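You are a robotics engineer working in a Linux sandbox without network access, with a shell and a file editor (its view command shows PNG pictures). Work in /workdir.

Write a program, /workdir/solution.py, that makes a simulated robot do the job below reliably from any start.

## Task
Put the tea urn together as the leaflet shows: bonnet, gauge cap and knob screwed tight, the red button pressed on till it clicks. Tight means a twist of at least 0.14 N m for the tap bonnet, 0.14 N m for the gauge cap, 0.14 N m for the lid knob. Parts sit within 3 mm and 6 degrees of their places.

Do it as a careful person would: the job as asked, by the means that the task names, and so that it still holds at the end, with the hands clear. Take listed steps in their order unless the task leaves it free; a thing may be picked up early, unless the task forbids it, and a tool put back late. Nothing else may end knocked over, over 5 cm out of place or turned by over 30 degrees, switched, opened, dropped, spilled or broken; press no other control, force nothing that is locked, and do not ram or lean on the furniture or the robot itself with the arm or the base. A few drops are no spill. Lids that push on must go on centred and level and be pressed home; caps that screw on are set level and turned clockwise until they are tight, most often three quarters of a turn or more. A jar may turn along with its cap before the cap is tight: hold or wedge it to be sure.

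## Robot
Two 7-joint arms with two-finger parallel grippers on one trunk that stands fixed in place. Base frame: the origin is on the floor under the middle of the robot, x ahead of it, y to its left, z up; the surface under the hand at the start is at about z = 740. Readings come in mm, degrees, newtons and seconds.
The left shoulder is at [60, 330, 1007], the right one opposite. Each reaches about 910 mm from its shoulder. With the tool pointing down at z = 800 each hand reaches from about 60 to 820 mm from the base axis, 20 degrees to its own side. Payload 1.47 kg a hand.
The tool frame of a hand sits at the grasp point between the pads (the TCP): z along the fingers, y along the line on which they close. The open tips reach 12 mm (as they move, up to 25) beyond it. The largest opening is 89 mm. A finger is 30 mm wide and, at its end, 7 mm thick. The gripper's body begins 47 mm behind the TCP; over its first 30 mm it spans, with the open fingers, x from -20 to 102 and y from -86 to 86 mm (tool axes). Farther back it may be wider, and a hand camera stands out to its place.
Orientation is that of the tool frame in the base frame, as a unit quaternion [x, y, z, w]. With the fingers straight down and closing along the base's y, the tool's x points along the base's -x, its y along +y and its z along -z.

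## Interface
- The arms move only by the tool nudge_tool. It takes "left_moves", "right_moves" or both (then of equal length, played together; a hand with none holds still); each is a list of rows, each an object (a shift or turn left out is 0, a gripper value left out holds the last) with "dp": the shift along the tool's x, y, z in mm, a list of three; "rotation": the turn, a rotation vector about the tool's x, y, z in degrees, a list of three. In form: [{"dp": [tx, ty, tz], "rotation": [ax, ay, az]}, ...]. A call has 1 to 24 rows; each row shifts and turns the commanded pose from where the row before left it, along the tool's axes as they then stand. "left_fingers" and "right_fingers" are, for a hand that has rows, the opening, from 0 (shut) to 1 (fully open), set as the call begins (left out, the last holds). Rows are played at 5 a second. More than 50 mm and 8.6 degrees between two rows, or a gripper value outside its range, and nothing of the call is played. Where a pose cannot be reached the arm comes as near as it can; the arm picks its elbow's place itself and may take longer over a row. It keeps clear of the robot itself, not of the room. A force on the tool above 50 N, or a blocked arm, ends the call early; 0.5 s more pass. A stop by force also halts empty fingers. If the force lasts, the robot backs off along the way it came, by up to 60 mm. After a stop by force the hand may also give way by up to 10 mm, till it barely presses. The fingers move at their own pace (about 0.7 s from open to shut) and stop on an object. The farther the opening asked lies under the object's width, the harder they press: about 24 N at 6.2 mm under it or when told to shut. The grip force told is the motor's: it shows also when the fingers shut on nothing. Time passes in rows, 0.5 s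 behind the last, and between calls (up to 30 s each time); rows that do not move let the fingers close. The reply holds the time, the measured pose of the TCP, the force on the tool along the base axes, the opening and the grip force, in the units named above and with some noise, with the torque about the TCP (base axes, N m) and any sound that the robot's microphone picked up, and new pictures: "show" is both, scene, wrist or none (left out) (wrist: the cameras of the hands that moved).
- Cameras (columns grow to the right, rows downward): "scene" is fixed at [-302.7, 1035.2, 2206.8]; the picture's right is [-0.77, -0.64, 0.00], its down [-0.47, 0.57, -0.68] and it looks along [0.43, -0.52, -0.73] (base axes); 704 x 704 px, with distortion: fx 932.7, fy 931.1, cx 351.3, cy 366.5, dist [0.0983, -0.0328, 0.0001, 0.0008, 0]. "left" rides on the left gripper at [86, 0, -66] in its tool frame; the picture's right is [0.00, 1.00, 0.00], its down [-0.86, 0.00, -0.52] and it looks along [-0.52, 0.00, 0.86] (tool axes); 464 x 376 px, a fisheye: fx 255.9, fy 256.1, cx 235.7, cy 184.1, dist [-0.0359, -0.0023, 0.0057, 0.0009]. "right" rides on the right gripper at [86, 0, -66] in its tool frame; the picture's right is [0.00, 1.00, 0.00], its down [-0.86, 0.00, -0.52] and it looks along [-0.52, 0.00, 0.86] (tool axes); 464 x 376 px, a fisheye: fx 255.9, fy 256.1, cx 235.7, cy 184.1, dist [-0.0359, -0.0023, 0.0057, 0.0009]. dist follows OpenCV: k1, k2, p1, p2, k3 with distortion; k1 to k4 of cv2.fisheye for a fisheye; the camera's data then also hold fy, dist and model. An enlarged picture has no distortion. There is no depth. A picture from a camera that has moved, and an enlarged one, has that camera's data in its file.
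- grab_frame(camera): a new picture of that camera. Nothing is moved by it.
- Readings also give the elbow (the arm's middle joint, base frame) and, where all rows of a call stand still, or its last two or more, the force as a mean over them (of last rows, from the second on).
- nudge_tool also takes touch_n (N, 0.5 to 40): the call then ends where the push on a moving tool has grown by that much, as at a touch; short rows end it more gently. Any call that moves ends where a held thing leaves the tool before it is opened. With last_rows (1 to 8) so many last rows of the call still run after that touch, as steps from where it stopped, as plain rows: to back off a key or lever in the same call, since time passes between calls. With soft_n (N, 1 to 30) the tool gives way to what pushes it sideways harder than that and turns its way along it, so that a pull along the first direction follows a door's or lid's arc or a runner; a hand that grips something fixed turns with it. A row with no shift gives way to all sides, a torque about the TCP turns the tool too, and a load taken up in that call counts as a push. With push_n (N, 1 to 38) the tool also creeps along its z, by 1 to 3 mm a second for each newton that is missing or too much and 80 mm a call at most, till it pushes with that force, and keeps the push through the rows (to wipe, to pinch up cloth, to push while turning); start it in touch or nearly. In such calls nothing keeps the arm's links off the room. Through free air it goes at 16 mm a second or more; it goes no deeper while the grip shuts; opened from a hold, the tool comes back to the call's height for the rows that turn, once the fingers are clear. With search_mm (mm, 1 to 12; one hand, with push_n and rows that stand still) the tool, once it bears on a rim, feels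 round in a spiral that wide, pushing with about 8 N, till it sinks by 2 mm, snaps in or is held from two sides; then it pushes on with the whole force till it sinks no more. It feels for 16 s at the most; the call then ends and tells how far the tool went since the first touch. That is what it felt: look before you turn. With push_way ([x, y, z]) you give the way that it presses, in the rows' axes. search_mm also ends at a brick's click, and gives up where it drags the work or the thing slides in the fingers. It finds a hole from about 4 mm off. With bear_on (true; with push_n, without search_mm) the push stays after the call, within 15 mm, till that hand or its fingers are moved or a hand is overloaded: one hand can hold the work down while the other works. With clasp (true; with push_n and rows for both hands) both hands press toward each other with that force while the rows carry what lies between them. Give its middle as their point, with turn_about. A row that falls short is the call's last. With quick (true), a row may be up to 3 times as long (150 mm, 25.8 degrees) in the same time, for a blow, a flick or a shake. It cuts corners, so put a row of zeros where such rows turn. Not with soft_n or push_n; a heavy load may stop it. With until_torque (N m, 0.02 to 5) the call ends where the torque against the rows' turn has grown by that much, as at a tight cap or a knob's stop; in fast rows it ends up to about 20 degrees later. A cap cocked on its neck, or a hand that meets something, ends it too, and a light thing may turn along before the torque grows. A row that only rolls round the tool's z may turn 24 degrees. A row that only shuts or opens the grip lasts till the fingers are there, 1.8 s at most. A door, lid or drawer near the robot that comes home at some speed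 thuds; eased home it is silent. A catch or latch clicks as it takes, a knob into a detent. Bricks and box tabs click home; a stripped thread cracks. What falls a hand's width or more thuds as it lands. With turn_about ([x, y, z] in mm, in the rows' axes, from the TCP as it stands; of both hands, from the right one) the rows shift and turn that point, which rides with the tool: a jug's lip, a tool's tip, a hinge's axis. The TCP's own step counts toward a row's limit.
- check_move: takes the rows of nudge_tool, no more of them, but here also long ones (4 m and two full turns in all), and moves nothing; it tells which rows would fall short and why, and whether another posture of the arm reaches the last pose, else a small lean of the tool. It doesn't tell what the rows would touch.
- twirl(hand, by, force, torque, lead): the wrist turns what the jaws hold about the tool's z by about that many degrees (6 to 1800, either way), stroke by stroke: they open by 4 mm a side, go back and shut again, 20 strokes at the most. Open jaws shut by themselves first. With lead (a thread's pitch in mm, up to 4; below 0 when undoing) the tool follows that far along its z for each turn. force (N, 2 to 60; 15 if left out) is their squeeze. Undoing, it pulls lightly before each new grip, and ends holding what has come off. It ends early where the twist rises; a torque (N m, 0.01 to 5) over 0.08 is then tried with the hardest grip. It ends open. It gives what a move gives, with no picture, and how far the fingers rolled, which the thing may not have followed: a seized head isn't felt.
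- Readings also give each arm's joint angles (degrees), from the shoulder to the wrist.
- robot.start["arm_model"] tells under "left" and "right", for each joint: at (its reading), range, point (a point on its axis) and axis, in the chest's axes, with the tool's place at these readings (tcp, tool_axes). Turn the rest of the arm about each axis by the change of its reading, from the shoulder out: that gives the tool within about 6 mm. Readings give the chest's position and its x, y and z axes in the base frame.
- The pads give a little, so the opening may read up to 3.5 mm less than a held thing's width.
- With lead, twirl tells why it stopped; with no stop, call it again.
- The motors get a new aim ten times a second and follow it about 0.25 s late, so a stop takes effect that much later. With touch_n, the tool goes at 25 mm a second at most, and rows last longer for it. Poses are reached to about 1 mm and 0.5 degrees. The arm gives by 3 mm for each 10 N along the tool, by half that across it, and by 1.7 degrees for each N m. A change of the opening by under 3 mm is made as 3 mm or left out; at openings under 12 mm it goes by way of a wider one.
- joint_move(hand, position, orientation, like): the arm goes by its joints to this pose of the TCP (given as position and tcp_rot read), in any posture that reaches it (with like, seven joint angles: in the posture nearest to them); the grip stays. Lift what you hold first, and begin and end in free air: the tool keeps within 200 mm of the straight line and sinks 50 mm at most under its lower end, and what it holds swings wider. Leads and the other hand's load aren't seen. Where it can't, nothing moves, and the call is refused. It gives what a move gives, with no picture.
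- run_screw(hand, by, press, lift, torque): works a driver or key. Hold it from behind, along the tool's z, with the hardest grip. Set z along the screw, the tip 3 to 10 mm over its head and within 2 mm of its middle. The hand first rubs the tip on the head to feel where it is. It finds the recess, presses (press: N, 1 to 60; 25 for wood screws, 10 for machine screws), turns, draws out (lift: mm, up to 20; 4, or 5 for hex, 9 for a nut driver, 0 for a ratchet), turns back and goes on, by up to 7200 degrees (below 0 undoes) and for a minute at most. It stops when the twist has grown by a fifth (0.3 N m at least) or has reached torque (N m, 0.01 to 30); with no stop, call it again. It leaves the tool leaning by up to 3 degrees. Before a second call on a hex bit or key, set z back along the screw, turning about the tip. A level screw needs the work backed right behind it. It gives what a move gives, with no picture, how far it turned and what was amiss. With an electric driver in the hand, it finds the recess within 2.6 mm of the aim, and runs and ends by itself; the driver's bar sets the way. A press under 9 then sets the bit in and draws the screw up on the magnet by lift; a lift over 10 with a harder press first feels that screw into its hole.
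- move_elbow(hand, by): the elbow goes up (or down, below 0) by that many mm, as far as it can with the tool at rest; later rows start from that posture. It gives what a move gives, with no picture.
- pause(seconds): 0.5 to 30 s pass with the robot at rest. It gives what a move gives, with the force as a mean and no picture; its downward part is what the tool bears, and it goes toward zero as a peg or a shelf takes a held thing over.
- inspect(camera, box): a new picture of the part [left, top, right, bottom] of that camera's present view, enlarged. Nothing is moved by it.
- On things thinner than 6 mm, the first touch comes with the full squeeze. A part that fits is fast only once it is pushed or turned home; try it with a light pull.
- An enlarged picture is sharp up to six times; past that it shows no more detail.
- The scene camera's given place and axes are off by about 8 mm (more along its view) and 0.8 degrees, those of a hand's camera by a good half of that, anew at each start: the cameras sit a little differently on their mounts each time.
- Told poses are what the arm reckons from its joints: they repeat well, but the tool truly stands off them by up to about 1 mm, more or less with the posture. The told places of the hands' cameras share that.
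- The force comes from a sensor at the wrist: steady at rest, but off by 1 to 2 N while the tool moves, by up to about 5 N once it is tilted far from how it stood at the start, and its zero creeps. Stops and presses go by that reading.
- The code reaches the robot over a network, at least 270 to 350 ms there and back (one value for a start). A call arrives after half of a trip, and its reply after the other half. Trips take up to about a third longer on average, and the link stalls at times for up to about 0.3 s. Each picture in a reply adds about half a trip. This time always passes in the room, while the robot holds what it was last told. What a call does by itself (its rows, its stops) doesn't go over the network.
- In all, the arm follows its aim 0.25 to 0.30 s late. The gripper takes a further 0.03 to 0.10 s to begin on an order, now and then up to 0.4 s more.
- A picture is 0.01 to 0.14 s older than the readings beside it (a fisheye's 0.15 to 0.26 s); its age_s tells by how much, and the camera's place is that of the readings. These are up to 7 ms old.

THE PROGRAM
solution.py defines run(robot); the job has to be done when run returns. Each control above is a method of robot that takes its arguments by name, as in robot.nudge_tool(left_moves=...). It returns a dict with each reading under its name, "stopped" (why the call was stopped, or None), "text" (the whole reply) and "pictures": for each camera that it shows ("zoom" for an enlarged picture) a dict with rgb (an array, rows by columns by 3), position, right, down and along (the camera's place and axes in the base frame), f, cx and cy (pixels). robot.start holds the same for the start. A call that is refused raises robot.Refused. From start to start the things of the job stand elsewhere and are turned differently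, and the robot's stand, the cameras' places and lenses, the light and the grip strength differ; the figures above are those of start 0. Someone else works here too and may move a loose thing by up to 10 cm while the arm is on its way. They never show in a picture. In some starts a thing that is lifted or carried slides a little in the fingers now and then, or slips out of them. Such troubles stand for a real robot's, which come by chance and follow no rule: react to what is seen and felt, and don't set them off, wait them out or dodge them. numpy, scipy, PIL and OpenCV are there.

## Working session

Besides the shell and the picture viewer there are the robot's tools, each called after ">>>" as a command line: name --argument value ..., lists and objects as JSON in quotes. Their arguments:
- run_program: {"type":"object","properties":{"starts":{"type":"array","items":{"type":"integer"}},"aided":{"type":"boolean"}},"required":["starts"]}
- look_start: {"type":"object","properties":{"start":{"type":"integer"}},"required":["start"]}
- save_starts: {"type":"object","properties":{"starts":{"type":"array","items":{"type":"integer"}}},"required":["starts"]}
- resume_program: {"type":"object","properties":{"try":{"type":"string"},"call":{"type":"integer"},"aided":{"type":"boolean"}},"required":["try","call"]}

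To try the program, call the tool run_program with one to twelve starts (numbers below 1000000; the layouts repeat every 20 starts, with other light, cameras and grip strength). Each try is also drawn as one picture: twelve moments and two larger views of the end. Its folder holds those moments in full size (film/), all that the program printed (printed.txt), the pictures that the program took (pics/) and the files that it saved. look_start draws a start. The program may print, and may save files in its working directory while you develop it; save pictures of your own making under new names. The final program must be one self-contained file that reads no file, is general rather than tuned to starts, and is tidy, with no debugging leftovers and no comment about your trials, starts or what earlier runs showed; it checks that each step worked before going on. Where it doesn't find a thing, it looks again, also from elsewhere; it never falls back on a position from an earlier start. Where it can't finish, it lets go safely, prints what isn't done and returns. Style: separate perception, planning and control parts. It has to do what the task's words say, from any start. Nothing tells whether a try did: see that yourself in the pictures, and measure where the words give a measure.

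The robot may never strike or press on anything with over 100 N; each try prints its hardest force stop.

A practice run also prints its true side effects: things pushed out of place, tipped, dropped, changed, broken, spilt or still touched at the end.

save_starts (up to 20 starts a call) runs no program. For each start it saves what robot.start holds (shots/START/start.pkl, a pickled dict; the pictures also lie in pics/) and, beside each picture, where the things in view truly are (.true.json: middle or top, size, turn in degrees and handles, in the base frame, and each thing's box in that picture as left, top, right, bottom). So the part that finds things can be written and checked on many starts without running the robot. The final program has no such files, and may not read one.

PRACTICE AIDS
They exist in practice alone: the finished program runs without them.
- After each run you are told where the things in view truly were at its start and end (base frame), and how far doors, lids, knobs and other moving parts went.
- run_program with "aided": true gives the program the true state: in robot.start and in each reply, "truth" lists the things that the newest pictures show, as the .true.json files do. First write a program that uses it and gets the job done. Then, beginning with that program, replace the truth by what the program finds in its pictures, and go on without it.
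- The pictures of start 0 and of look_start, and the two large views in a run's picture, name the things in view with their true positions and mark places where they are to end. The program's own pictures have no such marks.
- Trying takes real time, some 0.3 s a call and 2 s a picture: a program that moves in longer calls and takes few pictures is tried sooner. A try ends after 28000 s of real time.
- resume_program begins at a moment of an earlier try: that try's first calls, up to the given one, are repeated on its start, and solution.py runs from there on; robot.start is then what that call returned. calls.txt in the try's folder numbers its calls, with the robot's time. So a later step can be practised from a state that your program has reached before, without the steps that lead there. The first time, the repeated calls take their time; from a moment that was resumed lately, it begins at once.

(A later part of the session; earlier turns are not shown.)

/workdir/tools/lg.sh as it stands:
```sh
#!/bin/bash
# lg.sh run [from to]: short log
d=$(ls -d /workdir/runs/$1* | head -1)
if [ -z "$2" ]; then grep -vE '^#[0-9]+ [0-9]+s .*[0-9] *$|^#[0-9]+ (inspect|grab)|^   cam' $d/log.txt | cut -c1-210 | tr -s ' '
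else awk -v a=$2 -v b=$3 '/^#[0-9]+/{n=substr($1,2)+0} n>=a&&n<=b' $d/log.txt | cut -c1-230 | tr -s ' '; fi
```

```bash
cd /workdir && tools/lg.sh 014 | cut -c1-200 | tail -n 50; tools/lg.sh 012 | cut -c1-200 | head -n 60
```

```text
 regrip 29.6 sunk 1.00 [0. 2.6 0.3]
 stroke False -17.317073170731703 342.3170731707317 z -1.099999999999909 tw 0.010 0.055 [-5.7 -1.8 3.9]
#250 494s nudge r 19 {'until_torque': 0.12} p [ 460.1 -159.9 1029.1] yaw -177.6 f [ 0.5 -0.1 0.9] m [ 0.03 0.01 -0.02] gap 29.6 27.8 STOP in row 2 (right hand): the torque grew by the amount asked; th
 stroke True -17.317073170731703 342.3170731707317 z -1.0 tw 0.010 -0.020 [ 0.5 -0.1 0.9]
 step -20.317073170731703 tw 0.011 [-2.7 -1.6 4. ]
 step -23.317073170731703 tw 0.031 [-4.8 -2.2 7.6]
 step -26.317073170731703 tw 0.011 [-6. -3.1 10.6]
 step -29.317073170731703 tw 0.001 [-6.9 -4.8 14.1]
 step -32.3170731707317 tw 0.029 [-10. -6. 17.1]
 step -35.3170731707317 tw 0.027 [-11.6 -6.8 20.5]
 step -38.3170731707317 tw 0.015 [-9.4 -7.8 21.9]
 step -41.3170731707317 tw 0.023 [-9.3 -7.5 21.5]
 stroke False -160.0 485.0 z -4.199999999999818 tw 0.010 0.060 [-15. -6.7 20.6]
#260 512s nudge r 24 {'right_fingers': 0.44} p [ 461.6 -159.8 1014.4] yaw 40.2 f [0.6 0.3 1. ] m [ 0.08 0.04 -0.01] gap 39.2 0.1 STOP in row 2 (right hand): the force on the tool passed its limit at 5
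 TEXT ['stops so far: 1, the hardest at 50 N']
#261 nudge_tool REFUSED row 1 steps farther than a row can; nothing moved
Traceback (most recent call last):
 File "solution.py", line 877, in call
 return getattr(self.robot, control)(**arguments)
 ~~~~~~~~~~~~~~~~~~~~~~~~~~~~^^^^^^^^^^^^^
 File "solution.py", line 1198, in f
 try: r = getattr(s.robot, name)(**k)
 ~~~~~~~~~~~~~~~~~~~~~~^^^^^
Refused: row 1 steps farther than a row can; nothing moved

The above exception was the direct cause of the following exception:

Traceback (most recent call last):
 File "solution.py", line 1260, in run
 try: job.fit(part)
 ~~~~~~~^^^^^^
 File "solution.py", line 1166, in fit
 grip.screw()
 ~~~~~~~~~~^^
 File "solution.py", line 1059, in screw
 hand.play([tool(angle, sunk)], 0)
 ~~~~~~~~~^^^^^^^^^^^^^^^^^^^^^^^^
 File "solution.py", line 889, in play
 self.read(self.call("nudge_tool", **{f"{self.side}_moves": rows}, **options))
 ~~~~~~~~~^^^^^^^^^^^^^^^^^^^^^^^^^^^^^^^^^^^^^^^^^^^^^^^^^^^^^^^^^
 File "solution.py", line 879, in call
 raise Trouble(f"the robot refused {control}: {refusal}") from refusal
<run_path>.Trouble: the robot refused nudge_tool: row 1 steps farther than a row can; nothing moved

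=== state 261 end cpu 6
cal [ 4.68 -2.61 2.93] [ 0.24 -0.33 0.33] [460.24 -51.13 740. ] -0.2850269294731983 0.9287402629852295
cal [2.56 5.02 7.64] [-0.35 0.11 0.65] [459.7 -49.84 740. ] 0.27450591743107244 0.9199572801589966
=== state 21 drip pan cpu 4
plan drip pan left pitch 32 yaw 130 -> 0 24.24648897813003
 fit 1 at [499.63 385.77 740. ] d [-2.11 0.96 0. ] [ 0. 0. -0.34] sup 0.94
 fit 2 at [499.78 385.62 740. ] d [-0.21 0.05 0. ] [-0. 0. 0.2] sup 0.66
 fit 3 at [290.24 -52.18 783.6 ] d [-0.01 -0.91 1.08] [ 0.15 0.09 -0.17] sup 0.81
 fit 4 at [454.76 -49.87 740. ] d [-4.94 0. 0. ] [0. 0. 0.] sup 0.76
#40 74s nudge l 12 {'touch_n': 3} p [261.6 -50. 780.9] yaw 0.4 f [0. 0.2 0. ] m [-0.01 0.01 -0.01] gap 56.0 27.4 STOP stopped in row 9 (left hand): the force on the tool changed by as much as was aske
 TEXT clock: 73.5 | left_position: [261.6, -50.0, 780.9] | left_tcp_rot: [-0.003, 0.961, -0.001, 0.275] | left_contact_force: [0.0, 0.2, 0.0] | left_moment: [-0.01, 0.01, -0.01] | left_finger_gap: 56.
TOUCH drip pan True [-166.96 -0.22 7.2 ]
SLID [-144.76 -0.13 7.8 ]
 fit 5 at [317.82 -49.32 746. ] d [-1.88 1.2 0. ] [0. 0. 0.01] sup 0.75
TRUTH {'name': 'drip pan', 'centre': [317.0, -50.0, 756.0], 'size': [56.0, 75.0, 20.0], 'yaw': -89.0, 'tilt': 0, 'foot_top_z': [746.0, 766.0]}
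=== state 46 drip grid cpu 5
plan drip grid left pitch 28 yaw 85 -> 0 32.60558070226682
 fit 6 at [272.16 303.28 740. ] d [1.7 0.31 0. ] [0. 0. 0.1] sup 0.85
 fit 7 at [272.58 304.01 740. ] d [ 0.76 -0.06 0. ] [0. 0. 0.48] sup 0.68
 fit 8 at [290.3 -50.18 794.28] d [0.55 0.36 0.48] [ 0.32 -0.15 0.27] sup 0.76
 fit 9 at [456.22 -48.88 740. ] d [-3.48 0.98 0. ] [0. 0. 0.] sup 0.93
#65 114s nudge l 19 {'touch_n': 3} p [282.3 -49.7 797.1] yaw 0.2 f [0. 0.1 0.1] m [-0.03 -0.04 -0.01] gap 16.0 27.7 STOP stopped in row 16 (left hand): the force on the tool changed by as much as was 
 TEXT clock: 113.8 | left_position: [282.3, -49.7, 797.1] | left_tcp_rot: [0.0, 0.97, -0.005, 0.242] | left_contact_force: [0.0, 0.1, 0.1] | left_moment: [-0.03, -0.04, -0.01] | left_finger_gap: 16.0 
TOUCH drip grid True [-143.39 0.65 10.13]
 fit 10 at [319.34 -49.58 749. ] d [-0.35 0.93 0. ] [0. 0. 0.17] sup 0.76
TRUTH {'name': 'drip grid', 'centre': [317.0, -50.0, 763.0], 'size': [48.0, 67.0, 27.0], 'yaw': 91.0, 'tilt': 0, 'foot_top_z': [750.0, 777.0]}
=== state 70 tap plunger cpu 6
plan tap plunger left pitch 18 yaw 136 -> 25 13.434232854762206
 fit 11 at [241.27 168.21 740. ] d [-1.81 -0.09 0. ] [0. 0. 0.] sup 0.69
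 fit 12 at [241.01 168.68 740. ] d [ 0.52 -0.16 0. ] [-0. 0. -0.] sup 0.52
 fit 13 at [320.62 -50.65 901.04] d [ 1.1 -0.36 0.84] [ 0.96 -0.3 0. ] sup 0.56
 fit 14 at [460.06 -49.44 740. ] d [0.37 0.4 0. ] [0. 0. 0.] sup 0.92
#90 153s nudge l 24 {'touch_n': 3} p [318.5 -49.7 923.5] yaw 25.6 f [-0.5 -0.3 0.7] m [-0.07 0.02 -0.01] gap 8.0 27.7 STOP stopped in row 21 (left hand): the force on the tool changed by as much as wa
 TEXT clock: 153.2 | left_position: [318.5, -49.7, 923.5] | left_tcp_rot: [-0.218, 0.964, 0.027, 0.153] | left_contact_force: [-0.5, -0.3, 0.7] | left_moment: [-0.07, 0.02, -0.01] | left_finger_gap: 8
TOUCH tap plunger True [-138.8 0.56 122.75]
 fit 15 at [319.83 -50.33 855. ] d [0.13 0.18 0. ] [0. 0. 0.] sup 0.49
TRUTH {'name': 'tap plunger', 'centre': [321.0, -50.0, 885.0], 'size': [16.0, 16.0, 46.0], 'yaw': -105.0, 'tilt': 0, 'foot_top_z': [862.0, 908.0]}
=== state 94 tap spring cpu 7
plan tap spring right pitch 18 yaw -168 -> -25 15.860741577619578
 fit 16 at [ 287.99 -268.29 740. ] d [-0.53 0.47 0. ] [ 0. 0. -0.] sup 0.65
 fit 17 at [ 288.43 -268.63 740. ] d [-0.35 0.11 0. ] [-0. 0. 0.] sup 0.47
 fit 18 at [319.41 -50.77 915.84] d [ 0.13 0.05 -0.17] [-0.24 0.11 -0. ] sup 0.48
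 fit 19 at [460.22 -49.21 740. ] d [0.52 0.63 0. ] [0. 0. 0.] sup 0.75
TOUCH tap spring False [-140.08 0.68 142.23]
 fit 20 at [318.82 -50.51 867. ] d [-0.88 0.01 0. ] [0. 0. 0.] sup 0.30
TRUTH {'name': 'tap spring', 'centre': [320.0, -49.0, 880.0], 'size': [15.0, 15.0, 13.0], 'yaw': 2.0, 'tilt': 0, 'foot_top_z': [874.0, 887.0]}
=== state 119 end cpu 8
```

```bash
cd /workdir && tools/lg.sh 014 | cut -c1-200 | head -n 85; cat runs/015_start12/printed.txt | tail -20; ls runs/015_start12 | head -80 | tr '\n' ' '
```

```text
=== state 119 tap bonnet cpu 0
plan tap bonnet right pitch 18 yaw -140 -> -25 15.762394017856717
 fit 1 at [ 244.72 -218.99 740. ] d [-0.6 -0.83 0. ] [0. 0. 0.] sup 0.64
 gap 33.2 [-0.1 -0.3 0. ]
 fit 2 at [320.76 -49.99 915.68] d [0.48 0.21 0.68] [-0.01 -0.63 0. ] sup 0.84
 fit 3 at [320.28 -49.91 862. ] d [0.58 0.6 0. ] [0. 0. 0.] sup 1.00
 fit 4 at [460.7 -49.81 740. ] d [1. 0.03 0. ] [0. 0. 0.] sup 0.80
 gate 156.0 (0, 0) False [-139.25 0.61 147.77] [ 0. -0.6 -0.1]
#134 227s nudge r 11 {'touch_n': 3.0} p [320.4 -50.7 914.4] yaw -24.9 f [ 0.3 -0.4 -0.2] m [0.05 0.03 0.02] gap 33.2 27.7 STOP in row 7 (right hand): touch; 's line, as far along as the tool got
 gate 145.0 (0, 0) True [-138.85 -0.09 144.87] [ 0.3 -0.4 -0.2]
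#136 230s nudge r 11 {'touch_n': 3.0} p [321.5 -51.2 914.6] yaw -24.9 f [ 0.1 -0.3 0.5] m [0.07 0.02 0.03] gap 33.2 27.8 STOP in row 6 (right hand): touch; 's line, as far along as the tool got
 gate 145.0 (1, 0) True [-137.76 -0.59 145.07] [ 0.1 -0.3 0.5]
#138 233s nudge r 11 {'touch_n': 3.0} p [319.4 -50.3 911.7] yaw -24.9 f [-1.4 -1.1 0.4] m [-0.02 -0.02 0.01] gap 33.2 27.6 STOP in row 8 (right hand): touch; 's line, as far along as the tool got
 gate 145.0 (-1, 0) True [-139.92 0.27 142.17] [-1.4 -1.1 0.4]
 window 60 -40
 stroke False -39.5959595959596 39.5959595959596 z -0.20000000000004547 tw 0.010 0.031 [-2.3 -2.6 2.9]
 regrip 34.0 sunk 0.20 [-0.4 0. 0.3]
 stroke False -40.0 139.59595959595958 z -0.39999999999997726 tw 0.030 0.060 [-0.5 -1.9 3.6]
 regrip 33.6 sunk 0.60 [ 0.1 -0.2 0.1]
 stroke False -38.98989898989899 238.58585858585857 z -0.39999999999997726 tw 0.000 0.041 [-0.2 -3.6 3.4]
 stroke False -38.98989898989899 238.58585858585857 z -0.39999999999997726 tw 0.000 0.061 [-0.5 -4.1 3.6]
 stroke False -39.15314763799612 238.7491072339557 z -0.39999999999997726 tw 0.000 0.061 [-0.3 -3.7 3.7]
 regrip 32.8 sunk 1.00 [ 1.3 -1.8 0.3]
 stroke False -40.0 338.74910723395567 z -0.2999999999999545 tw -0.009 0.011 [-0.3 -3.7 4.2]
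 regrip 34.0 sunk 1.30 [ 0.9 -2.7 1.5]
 stroke False -40.0 438.74910723395567 z -0.39999999999997726 tw -0.009 0.020 [-0.5 -3.8 3.8]
 regrip 33.6 sunk 1.70 [ 0.2 1. -0.1]
 stroke False -40.0 538.7491072339557 z -0.2999999999999545 tw 0.010 0.030 [-1.3 -0.6 0.2]
 regrip 32.8 sunk 2.00 [-0.1 -1.2 2.3]
#159 294s nudge r 14 {'until_torque': 0.12} p [319.4 -50.8 911.5] yaw 35.0 f [0.3 0.5 0.3] m [0.07 0.06 0.02] gap 32.8 28.0 STOP in row 3 (right hand): the torque grew by the amount asked; the command
 stroke True 60.0 538.7491072339557 z -0.10000000000002274 tw 0.021 0.020 [0.3 0.5 0.3]
 step 57.0 tw 0.019 [-1.2 -1.5 4.1]
 step 54.0 tw 0.001 [-1.9 -6.6 10.4]
 step 51.0 tw -0.011 [-4.2 -8.7 15.8]
 step 48.0 tw 0.018 [ -4.3 -10.6 19.1]
 step 45.0 tw 0.016 [ -3.5 -11.1 20.8]
 step 42.0 tw 0.035 [ -0.7 -11.3 22.1]
 step 39.0 tw 0.024 [ -0.9 -10. 20.5]
 step 36.0 tw 0.024 [-0.6 -9.9 20.2]
 stroke False -39.232323232323225 637.9814304662789 z -3.5 tw 0.021 0.051 [ -1. -10.6 21.2]
 regrip 33.6 sunk 5.50 [ 0. -0.5 -0.2]
 stroke False -40.0 737.9814304662789 z -0.2999999999999545 tw 0.010 0.034 [-3.8 -3.4 3.4]
 regrip 33.6 sunk 5.80 [0. 0. 0.]
 stroke False -40.0 837.9814304662789 z -0.5 tw 0.010 0.050 [ 0.3 -3.2 3.2]
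 regrip 32.8 sunk 6.30 [-0.1 -0.1 -0.1]
 stroke False -40.0 937.9814304662789 z -0.39999999999997726 tw 0.010 0.041 [-0.9 -3.9 4.4]
 regrip 33.6 sunk 6.70 [-0.1 -0.8 2.5]
 stroke False -40.0 1037.9814304662789 z -0.2999999999999545 tw 0.010 0.041 [-0.8 -3.8 5.2]
 regrip 34.0 sunk 7.00 [ 3.6 2. -0.3]
#183 356s nudge r 14 {'until_torque': 0.12} p [319.6 -50.2 903.7] yaw 7.9 f [-0.9 0.1 0.2] m [ 0.01 -0.05 -0.11] gap 33.6 28.1 STOP in row 6 (right hand): the torque grew by the amount asked; the comm
 stroke True 32.72727272727273 1065.2541577390061 z -0.09999999999990905 tw 0.010 -0.110 [-0.9 0.1 0.2]
 step 29.727272727272727 tw 0.171 [-0.3 -1.7 2.4]
 step 26.727272727272727 tw 0.201 [-0.2 -0.6 2.4]
 step 23.727272727272727 tw 0.251 [ 0.2 -0.6 2.3]
TRUTH [-139.7 0.51 0. ] [876.0, 892.0] 0
 fit 5 at [319.01 -50.13 876.66] d [-0.69 0.38 0.66] [0. 0. 0.] sup 0.65
=== state 190 red tap button cpu 2
plan red tap button right pitch 10 yaw 163 -> -10 10.588943350206314
 fit 6 at [ 439.79 -416.83 740. ] d [-0.52 -0.68 0. ] [0. 0. 0.] sup 0.50
 gap 22.0 [-0.2 0.1 -0.1]
 fit 7 at [319.23 -50.6 924.44] d [0.02 0.22 0.44] [ 0.21 -0.14 -0. ] sup 0.67
 fit 8 at [320.52 -49.94 862. ] d [0.82 0.57 0. ] [0. 0. 0.] sup 1.00
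#204 394s nudge r 18 {'touch_n': 3.0} p [320.4 -49.5 929.8] yaw -9.8 f [-0.9 -0.2 0.8] m [ 0. -0.03 0.02] gap 22.0 27.8 STOP in row 15 (right hand): touch; 's line, as far along as the tool got
 gate 168.0 (0, 0) True [-139.46 1.2 160.64] [-0.9 -0.2 0.8]
 TEXT ['heard: snap']
 pressed 158.74125897101544 [-4.5 -3.3 13.2] True
TRUTH [-139.69 1.51 0. ] [899.0, 913.0] 0
 fit 9 at [318.95 -49.6 899.22] d [-0.74 0.92 0.22] [0. 0. 0.] sup 0.96
=== state 210 gauge tube cpu 3
plan gauge tube right pitch 0 yaw -180 -> -160 4.125972795543577
 fit 10 at [ 583.42 -374.34 745. ] d [-1.58 -0.34 0. ] [0. 0. 0.] sup 0.63
 gap 12.0 [-0.3 0.1 0.1]
 fit 11 at [ 459.71 -160.71 1009.12] d [ 0.53 0.7 -1.18] [ 0.15 -0.29 0. ] sup 0.82
 fit 12 at [458.72 -51.08 740. ] d [-0.98 -1.23 0. ] [0. 0. 0.] sup 0.95
 fit 13 at [457.89 -51.53 740. ] d [-1.82 -1.68 0. ] [0. 0. 0.] sup 1.00
 gate 256.0 (0, 0) False [ -0.44 -110.89 128.12] [ 0. 0.1 -0.1]
 gate 125.0 (0, 0) False [ -1.8 -111.75 119.12] [-0.2 -0.1 0. ]
TRUTH [ -0.23 -110.16 5. ] [856.0, 1011.0] 0
 fit 14 at [ 459.92 -160.92 856.69] d [-0.31 -1.07 0.69] [0. 0. 0.] sup 0.60
=== state 228 gauge cap cpu 5
plan gauge cap right pitch 0 yaw -166 -> -160 4.073159276994726
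 fit 15 at [ 651.49 -200.45 740. ] d [0.03 0.67 0. ] [0. 0. 0.] sup 0.81
 gap 30.0 [-0.1 -0.3 -0.1]
 fit 16 at [ 459.89 -160.03 1013.93] d [0.34 0.35 0.23] [ 0.09 -0.17 -0. ] sup 0.51
 fit 17 at [458.79 -50.19 740. ] d [-0.91 -0.34 0. ] [0. 0. 0.] sup 0.87
calls.txt film film.png fit_124_1.jpg fit_124_1.pkl fit_130_2.jpg fit_130_2.pkl fit_130_3.jpg fit_130_3.pkl fit_138_4.jpg fit_138_4.pkl fit_141_5.jpg fit_141_5.pkl fit_147_6.jpg fit_147_6.pkl fit_147_7.jpg fit_147_7.pkl fit_153_8.jpg fit_153_8.pkl fit_156_9.jpg fit_156_9.pkl fit_162_10.jpg fit_162_10.pkl fit_162_11.jpg fit_162_11.pkl fit_169_12.jpg fit_169_12.pkl fit_172_13.jpg fit_172_13.pkl fit_178_14.jpg fit_178_14.pkl fit_178_15.jpg fit_178_15.pkl fit_184_16.jpg fit_184_16.pkl fit_189_17.jpg fit_189_17.pkl fit_195_18.jpg fit_195_18.pkl fit_195_19.jpg fit_195_19.pkl fit_201_20.jpg fit_201_20.pkl fit_204_21.jpg fit_204_21.pkl fit_210_22.jpg fit_210_22.pkl fit_210_23.jpg fit_210_23.pkl fit_218_24.jpg fit_218_24.pkl fit_221_25.jpg fit_221_25.pkl fit_227_26.jpg fit_227_26.pkl fit_227_27.jpg fit_227_27.pkl log.txt pics printed.txt solution.py state_119_pump_stem.b64 state_138_leaf_basket.b64 state_153_white_filter_disc.b64 state_169_water_spreader.b64 state_184_sealing_ring.b64 state_201_urn_lid.b64 state_218_lid_knob.b64 state_283_end.b64 
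```

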